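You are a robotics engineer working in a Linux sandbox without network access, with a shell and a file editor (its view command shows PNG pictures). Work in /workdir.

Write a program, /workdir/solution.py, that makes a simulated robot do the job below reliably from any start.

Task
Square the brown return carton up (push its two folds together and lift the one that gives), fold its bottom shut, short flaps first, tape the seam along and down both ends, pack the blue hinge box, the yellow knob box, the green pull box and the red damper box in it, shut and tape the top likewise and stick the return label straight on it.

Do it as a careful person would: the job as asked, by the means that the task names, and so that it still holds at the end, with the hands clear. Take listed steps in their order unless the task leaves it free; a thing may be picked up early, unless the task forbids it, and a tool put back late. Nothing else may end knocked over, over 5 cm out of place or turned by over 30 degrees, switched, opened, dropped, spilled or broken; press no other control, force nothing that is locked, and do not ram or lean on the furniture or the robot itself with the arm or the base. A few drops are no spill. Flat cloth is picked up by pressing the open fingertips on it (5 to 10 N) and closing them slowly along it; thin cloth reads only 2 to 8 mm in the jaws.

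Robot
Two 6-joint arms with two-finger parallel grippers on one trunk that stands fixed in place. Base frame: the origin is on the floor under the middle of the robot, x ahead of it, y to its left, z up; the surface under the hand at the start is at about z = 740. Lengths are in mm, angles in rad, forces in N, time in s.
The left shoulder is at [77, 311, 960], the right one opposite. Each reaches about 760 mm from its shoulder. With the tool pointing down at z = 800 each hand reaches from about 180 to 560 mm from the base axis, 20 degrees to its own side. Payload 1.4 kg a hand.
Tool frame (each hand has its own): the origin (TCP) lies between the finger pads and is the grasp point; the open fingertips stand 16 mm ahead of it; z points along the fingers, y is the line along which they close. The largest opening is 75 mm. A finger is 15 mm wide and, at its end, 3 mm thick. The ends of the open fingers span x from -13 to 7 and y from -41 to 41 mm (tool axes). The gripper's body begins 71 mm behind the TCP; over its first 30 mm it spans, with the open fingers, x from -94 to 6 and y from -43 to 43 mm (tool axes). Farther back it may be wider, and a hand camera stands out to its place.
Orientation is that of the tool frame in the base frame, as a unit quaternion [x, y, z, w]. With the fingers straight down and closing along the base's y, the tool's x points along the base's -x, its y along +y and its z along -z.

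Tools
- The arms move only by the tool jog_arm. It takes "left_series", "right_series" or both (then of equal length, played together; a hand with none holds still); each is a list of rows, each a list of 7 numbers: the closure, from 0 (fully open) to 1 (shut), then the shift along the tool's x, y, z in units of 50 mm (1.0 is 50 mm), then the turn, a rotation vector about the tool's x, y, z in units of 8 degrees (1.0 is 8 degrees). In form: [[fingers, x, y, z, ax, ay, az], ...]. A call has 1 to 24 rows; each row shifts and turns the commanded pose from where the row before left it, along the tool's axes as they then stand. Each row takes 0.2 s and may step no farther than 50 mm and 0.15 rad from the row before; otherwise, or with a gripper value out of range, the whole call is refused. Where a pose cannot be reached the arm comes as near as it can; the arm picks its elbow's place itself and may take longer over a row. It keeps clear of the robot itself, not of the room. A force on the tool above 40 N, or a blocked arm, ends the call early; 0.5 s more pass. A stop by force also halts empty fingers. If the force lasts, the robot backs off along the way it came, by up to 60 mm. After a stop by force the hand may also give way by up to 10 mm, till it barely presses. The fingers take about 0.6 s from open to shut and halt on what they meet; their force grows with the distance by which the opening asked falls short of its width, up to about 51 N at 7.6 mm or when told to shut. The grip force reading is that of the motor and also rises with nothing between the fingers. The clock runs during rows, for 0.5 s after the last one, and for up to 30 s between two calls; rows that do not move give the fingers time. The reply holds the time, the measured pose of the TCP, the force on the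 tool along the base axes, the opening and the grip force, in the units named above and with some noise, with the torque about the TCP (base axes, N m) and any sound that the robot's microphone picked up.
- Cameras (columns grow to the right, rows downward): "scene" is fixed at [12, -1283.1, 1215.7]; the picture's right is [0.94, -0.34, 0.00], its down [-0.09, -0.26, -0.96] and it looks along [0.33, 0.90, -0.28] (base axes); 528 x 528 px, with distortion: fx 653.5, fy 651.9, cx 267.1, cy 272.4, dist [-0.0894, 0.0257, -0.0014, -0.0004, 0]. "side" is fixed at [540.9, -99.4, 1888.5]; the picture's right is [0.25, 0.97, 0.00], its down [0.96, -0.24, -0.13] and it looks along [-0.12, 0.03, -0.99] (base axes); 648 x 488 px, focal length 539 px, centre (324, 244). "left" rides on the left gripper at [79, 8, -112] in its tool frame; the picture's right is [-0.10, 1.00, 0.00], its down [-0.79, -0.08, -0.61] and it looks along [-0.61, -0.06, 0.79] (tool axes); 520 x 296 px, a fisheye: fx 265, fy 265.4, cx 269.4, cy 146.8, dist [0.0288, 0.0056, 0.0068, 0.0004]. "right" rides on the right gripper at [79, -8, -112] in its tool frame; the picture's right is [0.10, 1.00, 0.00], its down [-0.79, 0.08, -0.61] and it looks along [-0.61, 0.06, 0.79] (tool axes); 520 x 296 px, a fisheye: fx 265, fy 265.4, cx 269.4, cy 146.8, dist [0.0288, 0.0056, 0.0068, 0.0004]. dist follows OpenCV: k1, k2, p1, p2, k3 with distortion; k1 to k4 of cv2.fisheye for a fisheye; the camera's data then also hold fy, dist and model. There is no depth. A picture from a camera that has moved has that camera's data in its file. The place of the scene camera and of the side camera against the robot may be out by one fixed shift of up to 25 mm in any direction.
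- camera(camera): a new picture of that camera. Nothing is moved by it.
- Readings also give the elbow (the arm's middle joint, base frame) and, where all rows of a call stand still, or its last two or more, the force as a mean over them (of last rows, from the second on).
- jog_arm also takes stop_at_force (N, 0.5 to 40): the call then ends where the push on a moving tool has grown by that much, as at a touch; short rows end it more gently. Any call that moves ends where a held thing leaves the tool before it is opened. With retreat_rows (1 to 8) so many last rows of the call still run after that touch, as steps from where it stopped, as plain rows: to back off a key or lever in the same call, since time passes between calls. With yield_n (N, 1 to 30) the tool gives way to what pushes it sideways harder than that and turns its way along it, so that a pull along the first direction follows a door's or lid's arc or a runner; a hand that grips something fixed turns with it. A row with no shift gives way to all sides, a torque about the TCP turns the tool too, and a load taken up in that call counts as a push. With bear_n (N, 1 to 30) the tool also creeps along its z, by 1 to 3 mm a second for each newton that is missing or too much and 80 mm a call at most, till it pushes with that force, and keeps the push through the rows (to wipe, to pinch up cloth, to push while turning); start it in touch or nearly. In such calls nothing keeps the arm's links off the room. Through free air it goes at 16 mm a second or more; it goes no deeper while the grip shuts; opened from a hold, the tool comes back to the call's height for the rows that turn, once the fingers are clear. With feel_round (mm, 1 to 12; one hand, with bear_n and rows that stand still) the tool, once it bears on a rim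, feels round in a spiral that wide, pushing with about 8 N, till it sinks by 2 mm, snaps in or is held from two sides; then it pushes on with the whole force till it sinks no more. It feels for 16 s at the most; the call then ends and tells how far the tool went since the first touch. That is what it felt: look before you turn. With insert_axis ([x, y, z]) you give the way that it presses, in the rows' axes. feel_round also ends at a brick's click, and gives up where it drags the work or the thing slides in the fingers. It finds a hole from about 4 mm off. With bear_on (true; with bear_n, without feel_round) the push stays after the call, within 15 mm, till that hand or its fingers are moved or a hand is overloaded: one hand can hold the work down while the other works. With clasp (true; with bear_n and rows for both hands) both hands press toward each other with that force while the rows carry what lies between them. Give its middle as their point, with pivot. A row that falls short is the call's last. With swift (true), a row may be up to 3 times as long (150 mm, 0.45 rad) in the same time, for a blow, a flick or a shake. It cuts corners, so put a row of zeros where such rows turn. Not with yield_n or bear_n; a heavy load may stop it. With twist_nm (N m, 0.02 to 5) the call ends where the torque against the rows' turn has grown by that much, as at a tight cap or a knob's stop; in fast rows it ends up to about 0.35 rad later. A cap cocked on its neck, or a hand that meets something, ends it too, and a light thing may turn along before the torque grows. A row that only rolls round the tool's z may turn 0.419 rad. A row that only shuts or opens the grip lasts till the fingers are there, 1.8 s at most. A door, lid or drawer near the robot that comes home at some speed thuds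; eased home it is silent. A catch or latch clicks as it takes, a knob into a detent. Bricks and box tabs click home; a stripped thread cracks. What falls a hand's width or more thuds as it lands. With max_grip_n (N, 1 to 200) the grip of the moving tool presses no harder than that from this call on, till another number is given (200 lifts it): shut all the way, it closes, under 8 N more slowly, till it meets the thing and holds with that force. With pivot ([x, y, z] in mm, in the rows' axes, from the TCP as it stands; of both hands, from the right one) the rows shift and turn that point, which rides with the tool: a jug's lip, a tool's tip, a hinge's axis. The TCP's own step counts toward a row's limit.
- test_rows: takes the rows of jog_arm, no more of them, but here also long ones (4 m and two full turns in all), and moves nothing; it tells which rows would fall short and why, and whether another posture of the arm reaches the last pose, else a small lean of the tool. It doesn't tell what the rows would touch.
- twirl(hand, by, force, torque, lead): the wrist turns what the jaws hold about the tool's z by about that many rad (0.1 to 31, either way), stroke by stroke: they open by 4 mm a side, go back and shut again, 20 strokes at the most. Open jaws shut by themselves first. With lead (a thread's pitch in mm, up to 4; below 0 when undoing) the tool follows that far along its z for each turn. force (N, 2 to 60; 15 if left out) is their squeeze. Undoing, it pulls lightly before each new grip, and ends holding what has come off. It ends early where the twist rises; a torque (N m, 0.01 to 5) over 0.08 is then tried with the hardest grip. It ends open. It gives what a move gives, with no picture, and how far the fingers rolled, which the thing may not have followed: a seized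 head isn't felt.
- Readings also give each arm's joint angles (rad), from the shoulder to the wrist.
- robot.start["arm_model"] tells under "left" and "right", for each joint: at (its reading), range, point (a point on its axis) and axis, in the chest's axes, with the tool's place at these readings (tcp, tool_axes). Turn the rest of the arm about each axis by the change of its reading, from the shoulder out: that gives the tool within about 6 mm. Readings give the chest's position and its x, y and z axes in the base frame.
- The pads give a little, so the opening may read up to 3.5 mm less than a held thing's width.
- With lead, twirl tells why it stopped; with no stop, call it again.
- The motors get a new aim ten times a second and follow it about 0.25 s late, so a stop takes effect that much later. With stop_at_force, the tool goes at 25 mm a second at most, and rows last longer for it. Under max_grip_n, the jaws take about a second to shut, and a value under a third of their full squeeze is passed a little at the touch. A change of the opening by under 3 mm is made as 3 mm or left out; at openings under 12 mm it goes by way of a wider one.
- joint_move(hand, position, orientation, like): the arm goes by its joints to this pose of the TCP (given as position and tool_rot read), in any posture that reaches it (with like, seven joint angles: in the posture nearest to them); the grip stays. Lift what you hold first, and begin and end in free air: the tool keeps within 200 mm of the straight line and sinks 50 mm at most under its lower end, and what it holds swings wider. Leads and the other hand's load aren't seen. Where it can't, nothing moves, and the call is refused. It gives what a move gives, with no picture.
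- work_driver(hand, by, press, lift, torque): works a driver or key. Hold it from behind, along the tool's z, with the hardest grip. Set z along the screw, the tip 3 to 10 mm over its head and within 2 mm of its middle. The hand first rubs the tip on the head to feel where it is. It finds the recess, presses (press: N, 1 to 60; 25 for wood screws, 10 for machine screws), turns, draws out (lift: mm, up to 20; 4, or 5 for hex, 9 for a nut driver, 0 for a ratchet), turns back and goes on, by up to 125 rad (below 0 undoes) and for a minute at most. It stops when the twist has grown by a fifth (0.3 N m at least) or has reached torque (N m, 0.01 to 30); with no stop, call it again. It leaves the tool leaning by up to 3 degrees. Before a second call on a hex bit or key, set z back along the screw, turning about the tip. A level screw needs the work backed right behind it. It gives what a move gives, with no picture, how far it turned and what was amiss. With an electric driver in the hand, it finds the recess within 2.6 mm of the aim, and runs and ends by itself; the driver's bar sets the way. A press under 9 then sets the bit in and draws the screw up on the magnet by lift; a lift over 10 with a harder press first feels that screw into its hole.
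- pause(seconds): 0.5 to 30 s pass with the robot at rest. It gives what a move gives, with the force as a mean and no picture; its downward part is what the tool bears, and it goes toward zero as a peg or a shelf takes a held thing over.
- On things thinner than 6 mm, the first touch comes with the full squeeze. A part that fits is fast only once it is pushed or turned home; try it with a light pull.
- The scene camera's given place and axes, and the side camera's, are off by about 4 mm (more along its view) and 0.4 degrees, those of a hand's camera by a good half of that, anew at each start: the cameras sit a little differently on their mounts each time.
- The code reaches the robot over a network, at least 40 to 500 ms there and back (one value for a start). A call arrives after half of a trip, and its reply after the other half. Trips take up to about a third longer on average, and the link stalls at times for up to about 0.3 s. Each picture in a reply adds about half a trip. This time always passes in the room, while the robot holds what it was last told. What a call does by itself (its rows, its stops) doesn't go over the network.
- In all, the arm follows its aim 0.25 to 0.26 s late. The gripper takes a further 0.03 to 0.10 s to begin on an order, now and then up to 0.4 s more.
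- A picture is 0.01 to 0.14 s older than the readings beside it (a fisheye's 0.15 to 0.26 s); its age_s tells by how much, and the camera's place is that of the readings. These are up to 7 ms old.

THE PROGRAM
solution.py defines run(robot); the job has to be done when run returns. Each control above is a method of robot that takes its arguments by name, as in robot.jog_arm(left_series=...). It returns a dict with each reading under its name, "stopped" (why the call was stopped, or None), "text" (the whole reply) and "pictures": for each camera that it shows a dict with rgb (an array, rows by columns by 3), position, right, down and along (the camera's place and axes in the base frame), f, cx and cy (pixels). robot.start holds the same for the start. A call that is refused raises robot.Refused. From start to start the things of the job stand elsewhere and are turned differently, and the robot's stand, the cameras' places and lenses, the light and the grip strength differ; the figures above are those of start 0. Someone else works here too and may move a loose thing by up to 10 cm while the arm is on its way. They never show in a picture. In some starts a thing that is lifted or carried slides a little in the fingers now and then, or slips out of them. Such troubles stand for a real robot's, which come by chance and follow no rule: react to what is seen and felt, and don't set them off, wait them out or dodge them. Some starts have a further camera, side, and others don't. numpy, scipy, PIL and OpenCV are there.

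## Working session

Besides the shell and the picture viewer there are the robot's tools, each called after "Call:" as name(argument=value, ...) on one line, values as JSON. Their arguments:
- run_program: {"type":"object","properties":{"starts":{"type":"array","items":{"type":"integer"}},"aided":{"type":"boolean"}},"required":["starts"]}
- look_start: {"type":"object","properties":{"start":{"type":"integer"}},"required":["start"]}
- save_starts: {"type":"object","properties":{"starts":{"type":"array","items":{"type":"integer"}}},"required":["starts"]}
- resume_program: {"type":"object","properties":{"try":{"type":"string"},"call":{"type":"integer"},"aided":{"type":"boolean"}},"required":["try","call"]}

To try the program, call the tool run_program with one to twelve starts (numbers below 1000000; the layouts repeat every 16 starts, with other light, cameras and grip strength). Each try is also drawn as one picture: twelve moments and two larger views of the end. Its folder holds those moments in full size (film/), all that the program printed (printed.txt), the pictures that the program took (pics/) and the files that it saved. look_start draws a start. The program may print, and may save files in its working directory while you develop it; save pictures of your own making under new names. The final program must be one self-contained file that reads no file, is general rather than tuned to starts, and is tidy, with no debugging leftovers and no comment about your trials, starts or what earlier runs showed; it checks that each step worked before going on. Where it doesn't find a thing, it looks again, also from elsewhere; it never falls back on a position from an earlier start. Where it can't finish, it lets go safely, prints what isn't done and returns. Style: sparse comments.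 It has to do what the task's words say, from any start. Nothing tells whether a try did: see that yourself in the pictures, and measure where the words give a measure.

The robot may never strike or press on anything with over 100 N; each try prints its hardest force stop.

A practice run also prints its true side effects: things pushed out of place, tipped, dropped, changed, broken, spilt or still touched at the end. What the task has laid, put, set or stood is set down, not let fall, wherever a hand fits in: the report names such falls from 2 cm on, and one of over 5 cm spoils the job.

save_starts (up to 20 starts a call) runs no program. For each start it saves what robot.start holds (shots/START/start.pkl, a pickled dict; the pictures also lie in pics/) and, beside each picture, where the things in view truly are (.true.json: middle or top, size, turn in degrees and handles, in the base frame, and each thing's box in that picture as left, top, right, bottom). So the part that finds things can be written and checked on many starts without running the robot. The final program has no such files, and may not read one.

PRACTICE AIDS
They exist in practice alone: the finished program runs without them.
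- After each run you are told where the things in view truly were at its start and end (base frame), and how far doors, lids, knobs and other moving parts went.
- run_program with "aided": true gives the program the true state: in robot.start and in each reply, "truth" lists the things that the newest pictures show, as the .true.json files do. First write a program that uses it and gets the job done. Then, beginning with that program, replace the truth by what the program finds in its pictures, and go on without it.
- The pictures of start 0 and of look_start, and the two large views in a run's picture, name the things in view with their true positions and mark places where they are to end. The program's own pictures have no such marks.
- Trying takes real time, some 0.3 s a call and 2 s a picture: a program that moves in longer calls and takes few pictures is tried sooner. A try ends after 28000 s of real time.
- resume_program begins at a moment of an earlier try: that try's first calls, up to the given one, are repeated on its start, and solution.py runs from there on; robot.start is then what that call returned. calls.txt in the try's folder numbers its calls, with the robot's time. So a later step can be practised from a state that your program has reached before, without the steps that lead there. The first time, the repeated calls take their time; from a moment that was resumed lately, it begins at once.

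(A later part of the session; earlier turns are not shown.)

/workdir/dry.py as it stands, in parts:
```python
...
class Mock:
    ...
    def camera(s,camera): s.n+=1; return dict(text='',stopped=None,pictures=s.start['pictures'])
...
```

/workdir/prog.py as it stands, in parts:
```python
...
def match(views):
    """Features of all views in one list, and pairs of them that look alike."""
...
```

View /workdir/v/a.png

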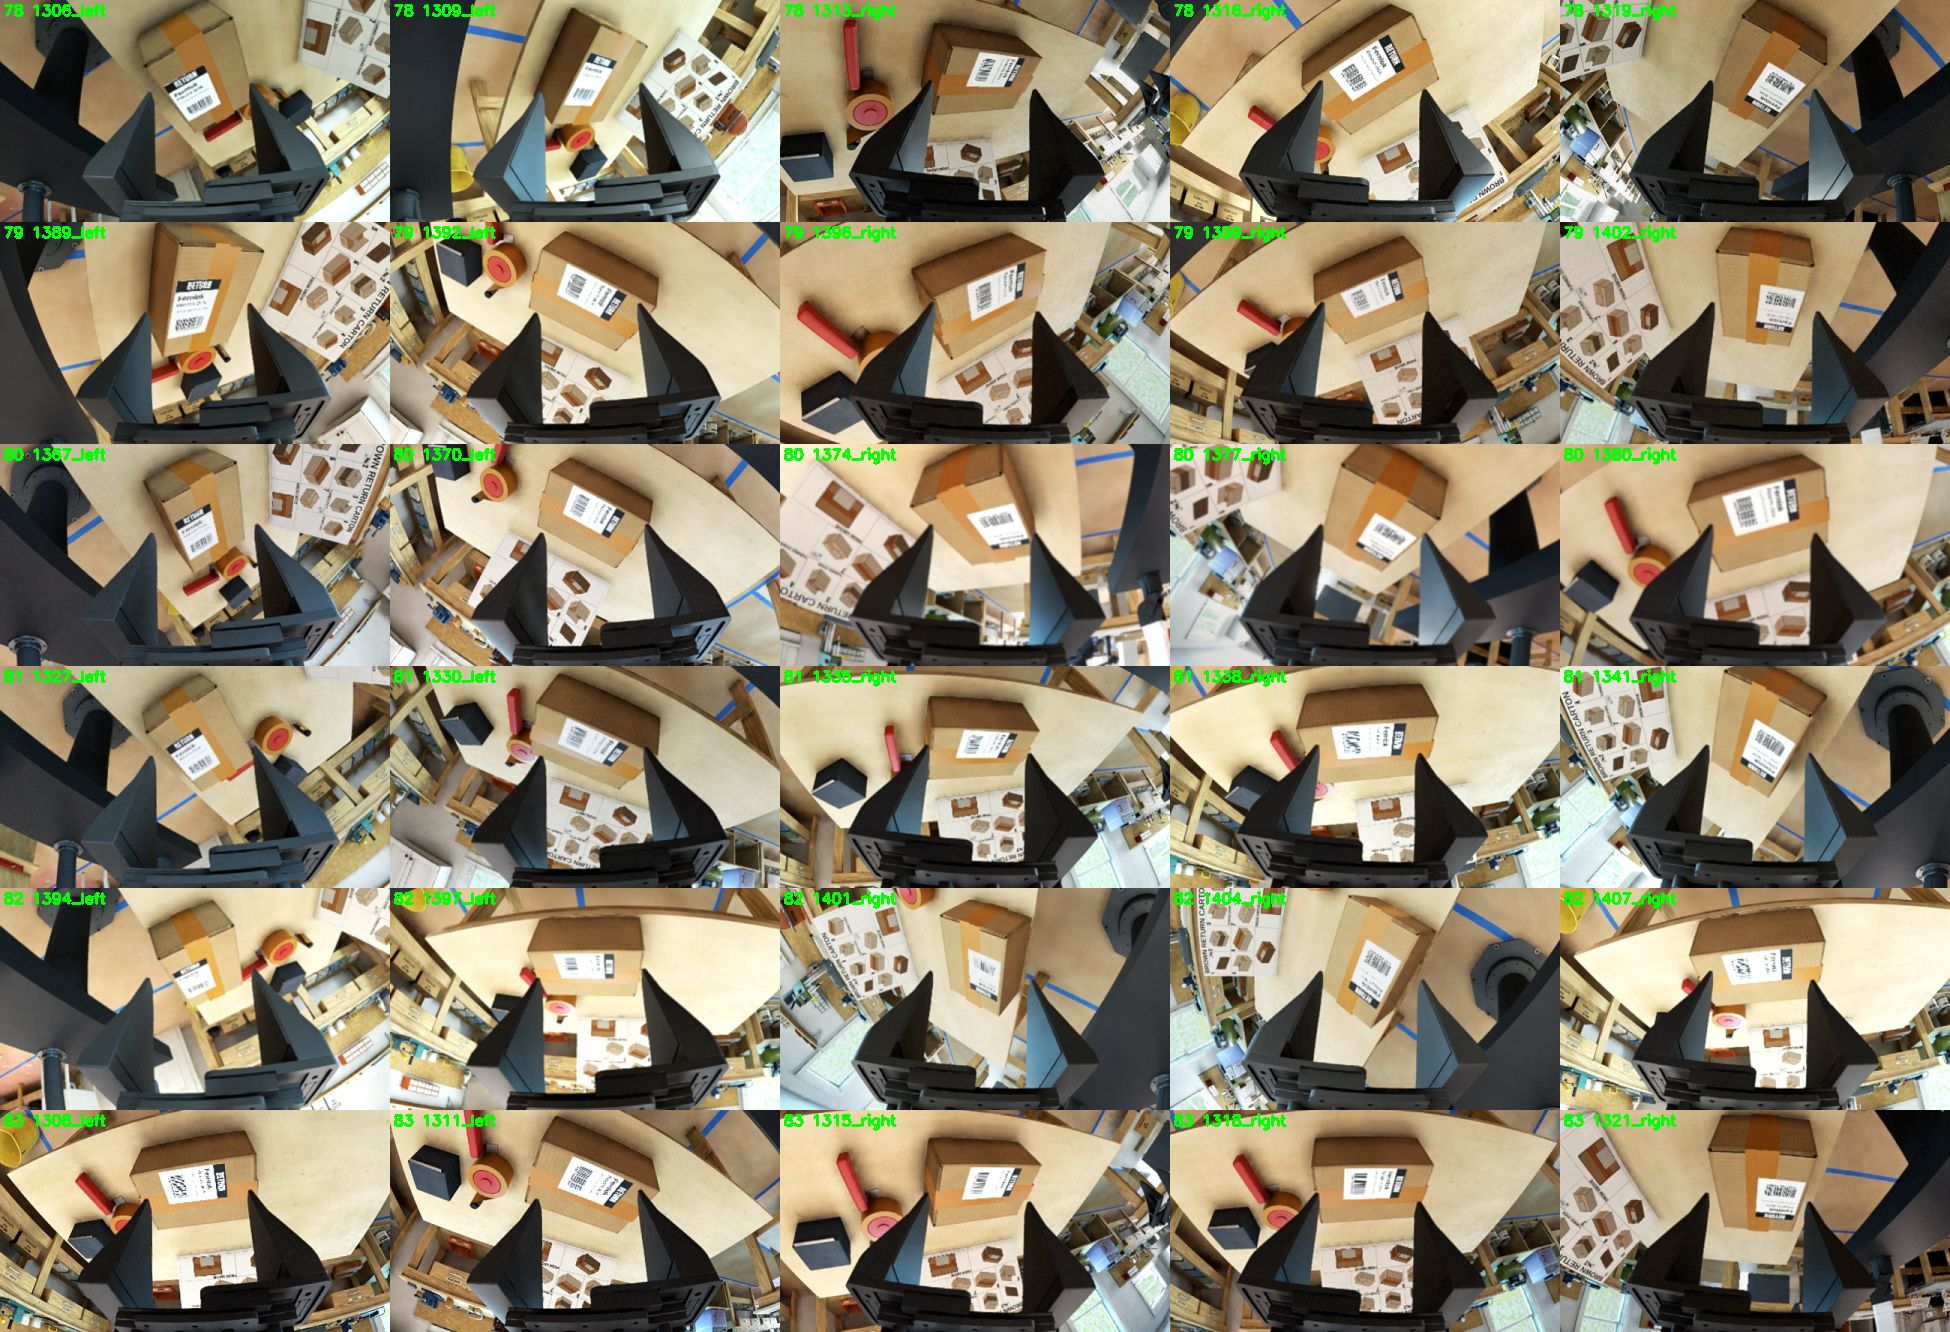

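```bash
cd /workdir; cat src/j_pack.py
```

```text
    # packing

    def box_grips(self, name, box):
        """Ways to grip the box across its width, the plainest first, each as the tool's place in the box's frame."""
        length, width, height = BOXES[name]
        options = sorted(product((0, 10, 20, 30, 40, 48, -10, -20), (0, -8, 8), (0, .5)), key=lambda option: np.abs(option) @ (1, 4, 15))
        for (lean, side, off), flip in product(options, (0, 180)):
            R = turn(Z, flip)
            tip = R @ vec(-off * (length / 2 - 18), 0, max(height / 2 - 20, 9 + abs(side) / 2 - height / 2))
            yield Aim(box(tip), box.R @ R @ down(0, lean, side), TIP), max(1 - (width + 24) / OPENING, 0), lean == side == off == 0

    def box_room(self, name, box, *skip):
        """How freely the box would lie there."""
        length, width, _ = BOXES[name]
        spine = box(np.outer((-1, 0, 1), X) * (length - width + 10) / 2)
        return min(self.inside_table(spine).min(), *[distance(spine, b).min() for b in self.blocks(name, *skip)]) - width / 2

    def take_box(self, name, box, aim, closure):
        """Grips and lifts the box; tells where it sits in the hand."""
        left, size = self.left, BOXES[name]
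        self.travel(left, aim.by(45 * Z).back(10), closure)
        seen = self.check_stayed(name, left)
        box, aim = seen, aim.carried(box, seen)
        self.go(left, aim.by(16 * Z).back(14), step=15)
        self.settle(left)
        self.st('over', left)
        self.go(left, aim, step=10)
        self.st('down', left)
        if norm(self.miss(left)) > 22:
            raise Miss(f'the fingers do not get round the {name} box')
        self.grip(left, 1, 14)
        self.st('box', left)
        if abs(left.opening - size[1]) > 12:
            raise Miss(f'the {name} box was missed')
        hand = left.pose
        held = Place(hand.local(box.p), hand.R.T @ box.R)
        balls = [(*held(x, 0, 0), size[1] / 2) for x in np.linspace(-1, 1, 4) * (size[0] - size[1] + 10) / 2]
        left.hold(1.2, held.p, balls)
        self.put_back = partial(self.lay_box, name, box, aim)
        del self.room[name]
        self.go(left, aim.by(45 * Z), step=12)
        return held

    def release_box(self, size):
        self.left.hold()
        self.grip(self.left, max(1 - (size[1] + 8) / OPENING, 0))

    def lay_box(self, name, box, aim):
        left = self.left
        self.travel(left, aim.by(40 * Z), pace=.7)
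        self.go(left, aim.by(-1 * Z), step=8)
        self.release_box(BOXES[name])
        self.go(left, aim.by(45 * Z).back(10), step=15)
        self.enter(name, box)

    def bring_near(self, name, box, aim, closure):
        """Moves the box to where the hand can take it from straight above."""
        left, size = self.left, BOXES[name]
        tool = Place(box.local(aim.point), box.R.T @ aim.R)

        def grip_at(spot):
            return Aim(spot(tool.p), spot.R @ tool.R, TIP)

        def rate(spot):
            aims = [grip_at(spot), Aim(spot(0, 0, size[2] / 2 - 20), down(heading(-grip_at(spot).R[:, 0])), TIP)]
            room = self.box_room(name, spot) - 12
            return room - 100 if room < 0 else min(room, self.ease(left, aims, closure, [name, 'table']), self.freedom(left, *aims))

        ahead = 180 * (tool.R[0, 0] > 0)
        spots = [Place(left.base * (1, 1, 0) + turn(Z, a) @ vec(r, 0, box.p[2]), turn(Z, a + ahead))
                 for r, a in product(range(280, 470, 20), range(-40, 80, 5))]
        spot = choose(sorted(spots, key=lambda s: norm(s.p - box.p)), rate, 15, 0, f'to set the {name} box down')
        self.take_box(name, box, aim, closure)
        self.lay_box(name, spot, grip_at(spot))

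    def rake(self, name, box):
        """Hooks the fingertips over the box's far edge and draws it nearer."""
        left, size = self.left, BOXES[name]
        bearing = heading(box.p - left.base)
        slant = wrap(box.yaw + 90 - bearing, 180)
        across, toward = turn(Z, bearing + slant) @ X, turn(Z, bearing + slant / 2) @ -X

        def stroke(way, lean, part):
            hook = Aim(box.p + across * (size[1] / 2 + 14) + Z * (size[2] / 2 - 14 / np.tan(rad(lean))),
                       down(bearing + part * slant, lean), vec(7, 0, 16))
            drawn = hook.by(toward * way)._replace(R=down(bearing + part * slant, max(lean - way / 5, 45)))
            return [hook.by(25 * Z + 25 * toward), hook.by(12 * Z), hook.push(-2 * Z), drawn.push(-2 * Z), drawn.by(40 * Z)]

        def rate(option):
            room = self.box_room(name, Place(box.p + toward * option[0], box.R), 'work')
            aims = stroke(*option)
            return min(room + 5, self.ease(left, aims, .6, [name, 'work'], tips=False), self.freedom(left, *aims) + 6)

        option = choose(product((100, 70, 40), (45, 50, 55, 60, 64), (1, .5, 0)), rate, 3, -np.inf, f'to draw the {name} box nearer')
        if rate(option) < -6:
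            return self.clear_lane(name)
        aims = stroke(*option)
        self.note('rake', round(norm(aims[3].point - aims[2].point)), I(aims[0].R[:, 2] * 100))
        self.travel(left, aims[0], .6)
        self.go(left, aims[1], step=10)
        self.settle(left)
        self.go(left, *aims[2:], step=9)

    def clear_lane(self, name):
        """Moves the other boxes out from between this one and the shoulder."""
        box, before = self.places[name], self.room.get('work', [])
        if len(before) > 1:
            raise Trouble(f'the {name} box is hemmed in')
        lane = place(*box.p[:2], TABLE, heading(box.p - self.left.base)).block((-130, -70, 0), (50, 70, 1))
        self.room['work'] = [*before, lane]
        try:
            for other in set(BOXES) - self.packed - {name}:
                if self.in_the_way(other):
                    self.handle(self.left, other, lambda: self.get_ready(other))
        finally:
            self.room['work'] = before

    def put_in(self, name, held, slot):
        left, size = self.left, BOXES[name]
        spot = self.carton
        R = spot.R @ turn(Y, -slot[3]) @ turn(X, 1) @ turn(Z, -90 if held.R[0, 0] < 0 else 90) @ held.R.T

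        def over(z):
            return left.tipped(Aim(spot(*slot[:2], z + size[2] / 2), R, held.p), np.interp(z, (120, 200), (0, 10)))

        self.travel(left, over(BASE + FLAP + 35), pace=.7)
        try:
            self.go(left, over(BASE + FLAP - 20), step=15)
            self.settle(left)
            self.go(left, over(120), over(slot[2] + 25), step=14)
            self.settle(left)
            self.go(left, over(slot[2] + 1), step=6)
        except Miss:
            self.note('MISS over the carton')
            self.resync(left)
        self.st('in', left); self.tell(name)
        set_down = abs(left.opening - size[1]) < 12
        self.release_box(size)
        self.packed |= {name}
        self.go(left, over(120), step=20)
        inside = set_down or self.box_inside(name, self.look(left))
        self.go(left, over(BASE + FLAP + 35), step=20)
        self.tell(name)
        if not inside:
            self.packed -= {name}
            raise Miss(f'the {name} box is not in the carton')

    def box_grip(self, name, box):
        left = self.left
        for aim, closure, plain in self.box_grips(name, box):
            aims = aim, aim.by(45 * Z)
            if left.reach(*aims) > 2 and min(self.freedom(left, *aims), self.ease(left, [aim], closure, [name, 'table', 'work'])) > 0:
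                return aim, closure, plain
        return None

    def get_ready(self, name):
        """Turns and moves the box until it is out of the way and can be taken from above; gives that grip."""
        for _ in range(7):
            box = self.find(name, self.left)
            grip = self.box_grip(name, box)
            self.note(name, I(box.p), round(box.yaw), grip and (I(grip[0].R[:, 2] * 100), grip[2]))
            if grip is None:
                self.rake(name, box)
            elif grip[2] and not self.in_the_way(name):
                return box, grip[0], grip[1]
            else:
                self.bring_near(name, box, *grip[:2])
        raise Trouble(f'the {name} box cannot be got hold of')

    def in_the_way(self, name):
        length, width, _ = BOXES[name]
        spine = self.places[name](np.outer((-1, 0, 1), X) * (length - width + 10) / 2)
        return any(distance(spine, block).min() < width / 2 + 10 for block in self.room.get('work', ()))

    def make_room(self, block, every=False):
        """Takes the boxes out of block, the nearest first."""
        self.rest(self.right)
        self.room['work'] = [block]
        try:
            for name in sorted(BOXES, key=lambda name: norm(self.places[name].p - self.left.base)):
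                if every or self.in_the_way(name):
                    self.handle(self.left, name, lambda: self.get_ready(name))
        finally:
            del self.room['work']

    def pack(self, name):
        self.stand_at(PACK_SPOT, BASE, 2.5)
        self.rest(self.right)
        if name not in self.packed:
            self.handle(self.left, name, lambda: self.put_in(name, self.take_box(name, *self.get_ready(name)), SLOTS[name]))
        self.find_carton(Stance(BASE))
```

```bash
cd /workdir; cat > rangepics.py <<'E'
import sys,glob,cv2,numpy as np,re
run=sys.argv[1]; s=sys.argv[2]; a=int(sys.argv[3]); b=int(sys.argv[4]); cols=int(sys.argv[5]); sc=float(sys.argv[6])
d=glob.glob(f'runs/{run}_start{s}')[0]
num=lambda f:int(re.match(r'\d+',f.split('/')[-1]).group())
fs=[f for f in sorted(glob.glob(d+'/pics/*.png'),key=num) if a<=num(f)<=b]
ims=[]
for f in fs:
    im=cv2.imread(f); im=cv2.resize(im,(int(520*sc),int(296*sc)),interpolation=cv2.INTER_AREA)
    cv2.putText(im,f.split('/')[-1][:-4],(3,15),0,.5,(0,255,0),2); ims.append(im)
while len(ims)%cols: ims.append(ims[0]*0)
cv2.imwrite('v/a.png',np.vstack([np.hstack(ims[i:i+cols]) for i in range(0,len(ims),cols)])); print(len(fs))
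E
awk '$2>1290 && $2<1560' runs/114_start72/calls.txt | awk '{printf "%s:%s:%s ",$1,$2,substr($4,1,3)}'; python3 rangepics.py 114 72 760 900 6 0.62
```

```text
727:1291.0:jog 728:1292.3:jog 729:1295.0:jog 730:1296.5:jog 731:1301.9:jog 732:1307.1:jog 733:1308.6:jog 734:1309.5:jog 735:1310.5:jog 736:1312.6:jog 737:1313.5:jog 738:1314.4:jog 739:1315.8:jog 740:1317.3:jog 741:1318.8:jog 742:1320.5:jog 743:1322.2:jog 744:1323.5:pau 745:1323.8:cam 746:1327.2:jog 747:1328.4:pau 748:1328.5:cam 749:1331.0:jog 750:1332.2:pau 751:1332.4:cam 752:1335.6:jog 753:1339.1:jog 754:1340.3:pau 755:1340.5:cam 756:1342.6:jog 757:1343.7:pau 758:1343.9:cam 759:1347.9:jog 760:1349.1:pau 761:1349.3:cam 762:1354.0:jog 763:1356.0:jog 764:1357.1:pau 765:1357.3:cam 766:1359.5:jog 767:1360.8:pau 768:1361.0:cam 769:1363.0:jog 770:1364.1:pau 771:1364.3:cam 772:1365.9:jog 773:1367.1:pau 774:1367.3:cam 775:1370.5:jog 776:1371.7:pau 777:1371.9:cam 778:1373.1:jog 779:1374.0:jog 780:1374.9:jog 781:1376.2:jog 782:1378.6:jog 783:1380.1:jog 784:1385.1:jog 785:1386.6:jog 786:1387.5:jog 787:1388.4:jog 788:1391.2:jog 789:1392.1:jog 790:1393.0:jog 791:1394.5:jog 792:1395.8:jog 793:1397.7:jog 794:1399.4:jog 795:1401.0:jog 796:1402.2:pau 797:1402.4:cam 798:1404.0:jog 799:1405.3:pau 800:1405.5:cam 801:1410.0:jog 802:1411.2:pau 803:1411.4:cam 804:1414.4:jog 805:1418.1:jog 806:1419.3:pau 807:1419.5:cam 808:1420.8:jog 809:1422.0:pau 810:1422.2:cam 811:1426.4:jog 812:1427.6:pau 813:1427.8:cam 814:1432.8:jog 815:1434.3:jog 816:1435.5:pau 817:1435.8:cam 818:1438.6:jog 819:1439.7:pau 820:1439.9:cam 821:1443.5:jog 822:1444.6:pau 823:1444.8:cam 824:1446.8:jog 825:1448.0:pau 826:1448.1:cam 827:1452.9:jog 828:1454.1:pau 829:1454.3:cam 830:1455.5:jog 831:1456.5:jog 832:1457.3:jog 833:1458.7:jog 834:1461.1:jog 835:1462.7:jog 836:1468.2:jog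 837:1469.8:jog 838:1470.7:jog 839:1471.6:jog 840:1473.9:jog 841:1474.8:jog 842:1475.6:jog 843:1477.1:jog 844:1478.0:jog 845:1479.7:jog 846:1481.4:jog 847:1483.0:jog 848:1484.2:pau 849:1484.3:cam 850:1485.9:jog 851:1487.1:pau 852:1487.3:cam 853:1490.9:jog 854:1492.0:pau 855:1492.2:cam 856:1495.2:jog 857:1497.8:jog 858:1499.0:pau 859:1499.2:cam 860:1500.9:jog 861:1502.2:pau 862:1502.3:cam 863:1504.8:jog 864:1506.0:pau 865:1506.2:cam 866:1510.2:jog 867:1513.7:jog 868:1515.8:jog 869:1518.9:jog 870:1519.8:jog 871:1520.8:jog 872:1521.7:jog 873:1522.5:jog 874:1524.4:jog 875:1526.9:jog 876:1530.2:jog 877:1531.3:pau 878:1531.5:cam 879:1533.6:jog 880:1534.8:pau 881:1535.0:cam 882:1538.2:jog 883:1539.4:pau 884:1539.6:cam 885:1543.6:jog 886:1547.4:jog 887:1548.6:pau 888:1548.8:cam 889:1550.2:jog 890:1551.3:pau 891:1551.7:cam 892:1555.4:jog 893:1556.6:pau 894:1556.9:cam 30
```

View /workdir/v/a.png

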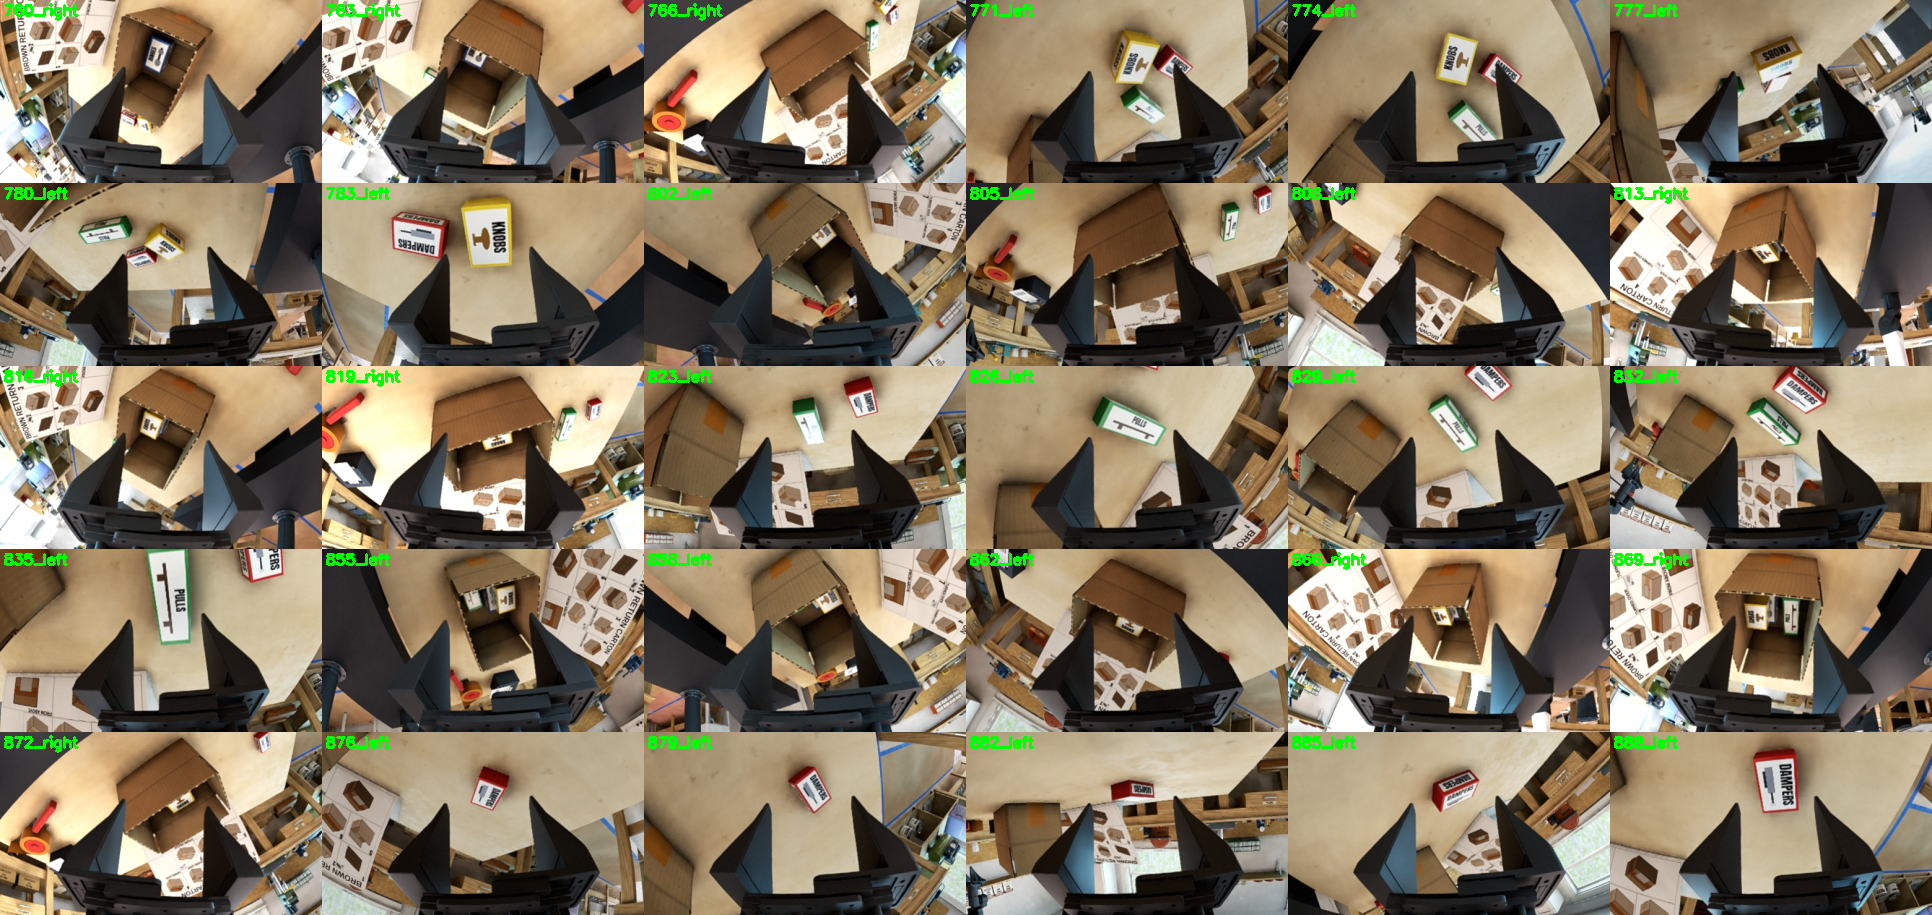

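```bash
cd /workdir; grep -n "SLOTS\s*=\|BOXES\s*=" -A2 solution.py | head; python3 - <<'E'
import cv2,numpy as np
d='runs/114_start72/pics/'
ims=[]
for n in ['760_right','816_right','855_left','869_right']:
    im=cv2.imread(d+n+'.png')[0:200,130:380]
    im=cv2.resize(im,None,fx=3,fy=3,interpolation=cv2.INTER_CUBIC)
    im=np.clip(255*(im/255.)**.6,0,255).astype('uint8')
    cv2.putText(im,n,(3,18),0,.6,(0,255,0),2); ims.append(im)
cv2.imwrite('v/a.png',np.vstack([np.hstack(ims[:2]),np.hstack(ims[2:])]))
E
cat aid.py | head -80; cat sol_aid.py
```

```text
816:BOXES = {'green': vec(125, 40, 30), 'blue': vec(100, 55, 38), 'red': vec(70, 45, 28), 'yellow': vec(75, 50, 38)}
817-FAR, LEFT, NEAR, RIGHT = 0, 90, 180, 270
818-ROLLER, ROLLER_RADIUS, GUN_WEIGHT, GUN_HEIGHT = vec(141, -50, 0), 12, 5.2, TABLE + 29
--
1226:SLOTS = {'blue': (33, 12, 9, 10), 'yellow': (34, 12, 47, 10), 'green': (-31, 12, 7, -6), 'red': (-31, 12, 37, -6)}
1227-LEG, END = 58, HALF_L + ROLLER_RADIUS
1228-ALOFT = Aim(vec(330, 560, 1150), down(35, 50))
from dev import *
STEPS='survey parked square stood short long taped cleared tipped open blue yellow green red short2 long2 taped2 freed gun label rest'.split()
class Aid(Dev,Job):
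    def work(s,first='survey',last=None):
        for n,(_,*f) in list(zip(STEPS,s.steps()))[STEPS.index(first):STEPS.index(last)+1 if last else None]:
            s.attempt(*f)
            if n=='survey': s.align()
            s.save(n)
import sys; sys.path.insert(0,'/workdir')
from aid import *
def main(b): b.take(b.robot.start); b.work()
def run(robot): guard(Aid(robot),main)
```

View /workdir/v/a.png

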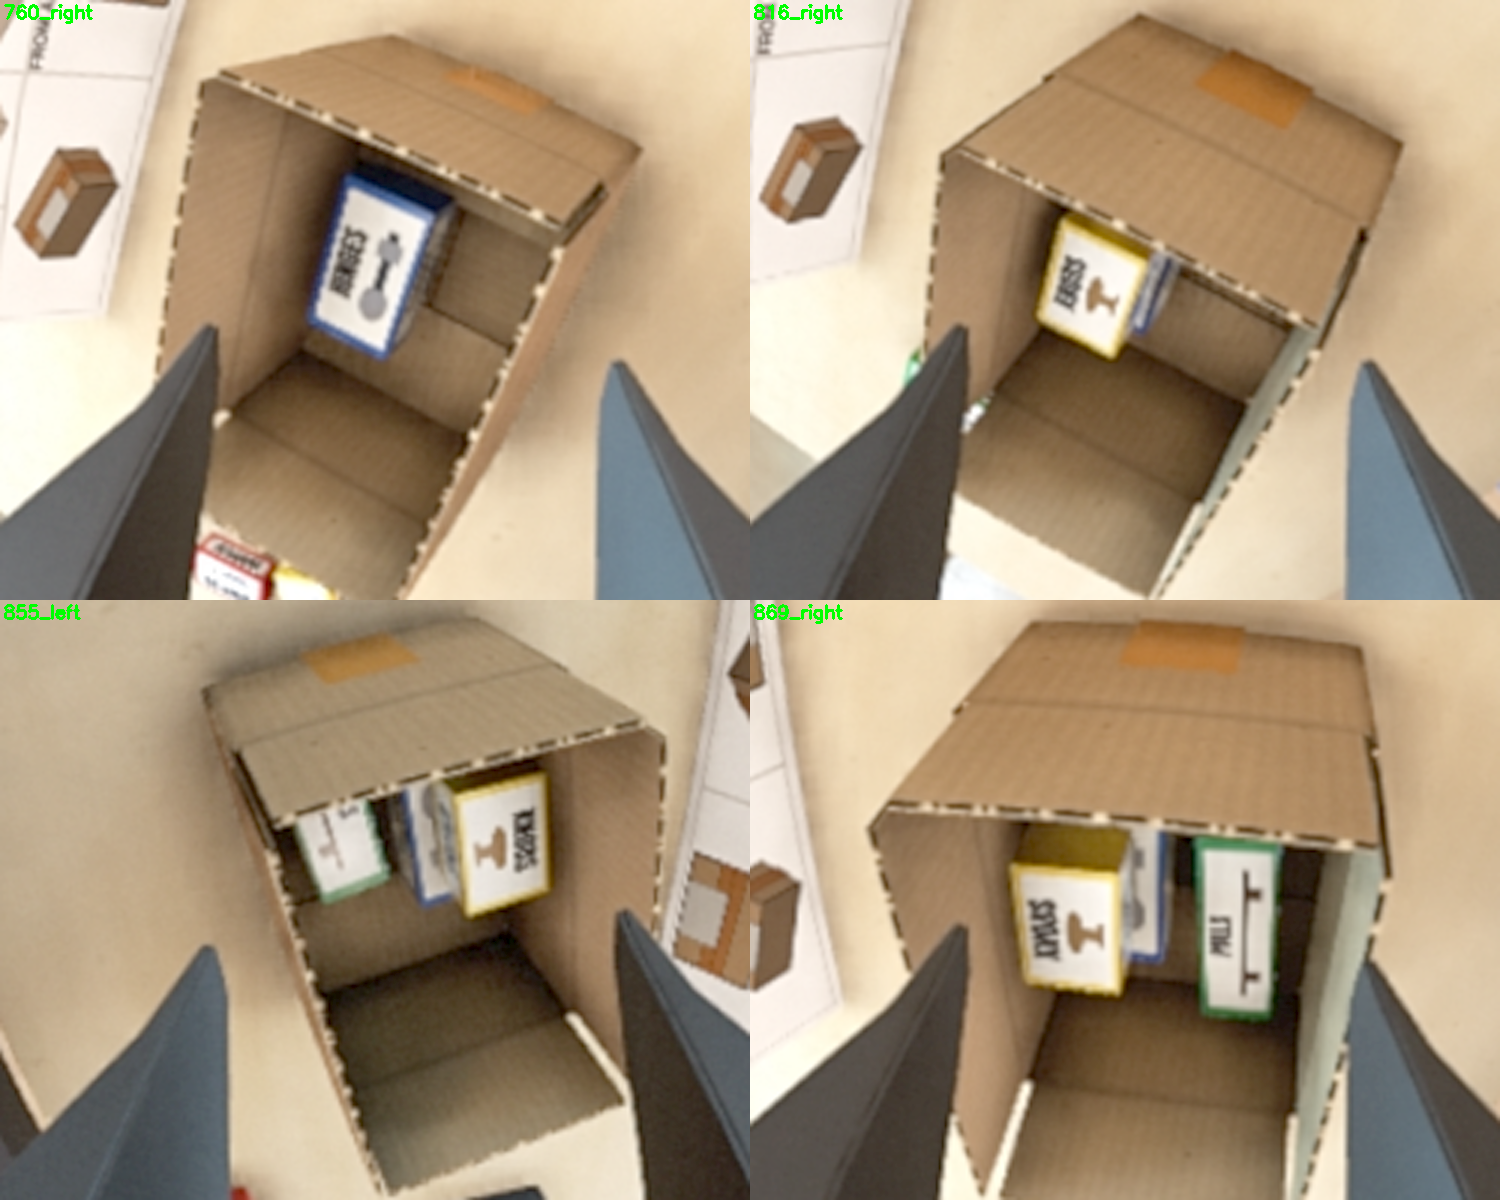

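```bash
cd /workdir; cat > stub_probe.py <<'E'
def run(robot):
    print(robot.start['text'][:900])
    for cam in ('left', 'scene'):
        r = robot.camera(camera=cam)
        for t in r.get('truth', []):
            if 'box' in str(t.get('name', '')) or t.get('name') == 'brown return carton':
                print(cam, t)
E
cp stub_probe.py solution.py
```

```text
(no output)
```

Call:
resume_program(try="114_start72", call=843, aided=true)

```text
start 72: the program ran to its end; ended at 1478 s after 2 calls; force stops 0; side effects: return carton left top is still touched; rc dampers is still touched; green pull box was let fall 4 cm into its place; picture: runs/115_start72/film.png
truly, at the start (base frame, mm): brown return carton middle [334.0, 90.0, 742.0], turned -95.0 degrees; blue hinge box middle [233.0, 290.0, 759.0], turned 31.0 degrees; brown return carton inside top [289.0, 93.0, 818.0], turned -95.0 degrees; yellow knob box middle [366.0, 355.0, 759.0], turned 124.0 degrees; green pull box middle [541.0, 288.0, 755.0], turned 21.0 degrees; red damper box middle [639.0, 393.0, 754.0], turned -53.0 degrees; return label middle [466.0, -446.0, 815.0], turned -100.0 degrees; brown return carton back bottom flap middle [233.0, -52.0, 751.0], turned to 0.0 degrees (shut 90.0, open 0.0); brown return carton back wall middle [321.0, -60.0, 751.0], turned to 178.0 degrees (shut 90.0, open 0.0); brown return carton front bottom flap middle [245.0, 97.0, 742.0], turned to 0.0 degrees (shut 90.0, open 0.0); brown return carton back top flap middle [410.0, -67.0, 751.0], turned to 0.0 degrees (shut 90.0, open 0.0); brown return carton left bottom flap middle [252.0, 132.0, 748.0], turned to 0.0 degrees (shut 90.0, open 0.0); brown return carton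 left wall middle [337.0, 125.0, 748.0], turned to 2.0 degrees (shut 90.0, open 0.0); brown return carton front top flap middle [422.0, 82.0, 742.0], turned to 0.0 degrees (shut 90.0, open 0.0); brown return carton left top flap middle [421.0, 117.0, 748.0], turned to 0.0 degrees (shut 90.0, open 0.0); red tape gun middle [411.0, -288.0, 769.0], turned -2.0 degrees
truly, at the end (base frame, mm): brown return carton middle [486.0, 44.0, 792.0], turned -82.0 degrees; blue hinge box middle [442.0, 49.0, 766.0], turned -83.0 degrees; brown return carton inside top [410.0, 33.0, 748.0], turned -82.0 degrees; yellow knob box middle [454.0, 52.0, 804.0], turned -84.0 degrees; green pull box middle [371.0, 73.0, 762.0], turned -78.0 degrees; red damper box middle [376.0, 46.0, 793.0], turned -83.0 degrees; return label middle [466.0, -446.0, 815.0], turned -100.0 degrees; brown return carton back wall middle [333.0, 25.0, 792.0], turned to 89.2 degrees (shut 90.0, open 0.0); brown return carton back bottom flap middle [371.0, 30.0, 742.0], turned to 90.2 degrees (shut 90.0, open 0.0); brown return carton left bottom flap middle [399.0, 107.0, 746.0], turned to 90.0 degrees (shut 90.0, open 0.0); brown return carton front bottom flap middle [448.0, 39.0, 742.0], turned to 90.3 degrees (shut 90.0, open 0.0); brown return carton back top flap middle [334.0, 25.0, 881.0], turned to 0.6 degrees (shut 90.0, open 0.0); brown return carton left wall middle [394.0, 145.0, 792.0], turned to 90.8 degrees (shut 90.0, open 0.0); brown return carton right bottom flap middle [420.0, -38.0, 746.0], turned to 90.0 degrees (shut 90.0, open 0.0); brown return carton left top flap middle [394.0, 146.0, 877.0], turned to -1.8 degrees (shut 90.0, open 0.0); brown return carton right wall middle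 [424.0, -76.0, 792.0], turned to 90.8 degrees (shut 90.0, open 0.0)
truly, parts that move: brown return carton back bottom flap turns from 90 (shut) to 0 (open) degrees: 0 at the start, -11 to 90.6 on the way, 90.2 at the end; brown return carton back wall turns from 90 (shut) to 0 (open) degrees: 178 at the start, 45.3 to 178 on the way, 89.2 at the end; brown return carton front bottom flap turns from 90 (shut) to 0 (open) degrees: 0 at the start, -1.1 to 90.6 on the way, 90.3 at the end; brown return carton back top flap turns from 90 (shut) to 0 (open) degrees: 0 at the start, -0.3 to 3.8 on the way, 0.6 at the end; brown return carton left bottom flap turns from 90 (shut) to 0 (open) degrees: 0 at the start, 0 to 154 on the way, 90 at the end; brown return carton left wall turns from 90 (shut) to 0 (open) degrees: 2 at the start, 2 to 134.7 on the way, 90.8 at the end; brown return carton front top flap turns from 90 (shut) to 0 (open) degrees: 0 at the start, -8.7 to 7.9 on the way, -0.9 at the end; brown return carton left top flap turns from 90 (shut) to 0 (open) degrees: 0 at the start, -4.1 to 0 on the way, -1.8 at the end
clock: 1477.1
left_position: [376.8, 56.7, 801.2]
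left_tool_rot: [0.638, 0.766, -0.046, -0.061]
left_wrist_force: [-1.0, 0.7, 1.0]
left_torque: [0.15, 0.06, 0.0]
left_opening: 44.0
left_gripper_force: 12.4
left_joint angles: [0.688, 0.895, 0.0, 1.271, 1.1, 1.48, -0.705]
left_elbow: [234.9, 155.9, 1124.8]
right_position: [262.8, -457.8, 975.7]
right_tool_rot: [0.335, 0.935, -0.029, 0.113]
right_wrist_force: [1.0, -0.8, -0.6]
right_torque: [-0.02, 0.0, 0.02]
right_opening: 74.5
right_gripper_force: 0.0
right_joint angles: [-0.675, -0.105, 0.0, 1.929, 1.087, 1.553, 0.014]
right_elbow: [53.9, -295.0, 1223.1]
left joints allow a turn about the tool's z of: [1.222, -2.793]
chest position: [-0.2, 0.0, 960.1]
chest axes: [[1.0, 0.0, 0.0], [0.0, 1.0, 0.0], [0.0, 0.0, 1.0]]
left {'name': 'brown return carton', 'centre': [486.0, 44.0, 792.0], 'size': [220.0, 101.0, 4.0], 'yaw': -82.0, 'tilt': 90, 'foot_top_z': [742.0, 843.0]}
left {'name': 'blue hinge box', 'centre': [442.0, 49.0, 766.0], 'size': [100.0, 55.0, 38.0], 'yaw': -83.0, 'tilt': 0, 'foot_top_z': [747.0, 785.0]}
left {'name': 'yellow knob box', 'centre': [454.0, 52.0, 804.0], 'size': [75.0, 50.0, 38.0], 'yaw': -84.0, 'tilt': 0, 'foot_top_z': [785.0, 823.0]}
left {'name': 'green pull box', 'centre': [371.0, 73.0, 762.0], 'size': [125.0, 40.0, 30.0], 'yaw': -78.0, 'tilt': 1, 'foot_top_z': [746.0, 778.0]}
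left {'name': 'red damper box', 'centre': [376.0, 46.0, 793.0], 'size': [70.0, 45.0, 28.0], 'yaw': -83.0, 'tilt': 5, 'foot_top_z': [776.0, 810.0]}
scene {'name': 'brown return carton', 'centre': [486.0, 44.0, 792.0], 'size': [220.0, 101.0, 4.0], 'yaw': -82.0, 'tilt': 90, 'foot_top_z': [742.0, 843.0]}
scene {'name': 'blue hinge box', 'centre': [442.0, 49.0, 766.0], 'size': [100.0, 55.0, 38.0], 'yaw': -83.0, 'tilt': 0, 'foot_top_z': [747.0, 785.0]}
scene {'name': 'yellow knob box', 'centre': [454.0, 52.0, 804.0], 'size': [75.0, 50.0, 38.0], 'yaw': -84.0, 'tilt': 0, 'foot_top_z': [785.0, 823.0]}
scene {'name': 'green pull box', 'centre': [371.0, 73.0, 762.0], 'size': [125.0, 40.0, 30.0], 'yaw': -78.0, 'tilt': 1, 'foot_top_z': [746.0, 778.0]}
scene {'name': 'red damper box', 'centre': [376.0, 46.0, 793.0], 'size': [70.0, 45.0, 28.0], 'yaw': -83.0, 'tilt': 5, 'foot_top_z': [776.0, 810.0]}
```

```bash
cd /workdir; cp final.py solution.py; ls runs | tail -2
```

```text
114_start83
115_start72
```

```bash
cd /workdir; cp stub_probe.py solution.py
```

```text
(no output)
```

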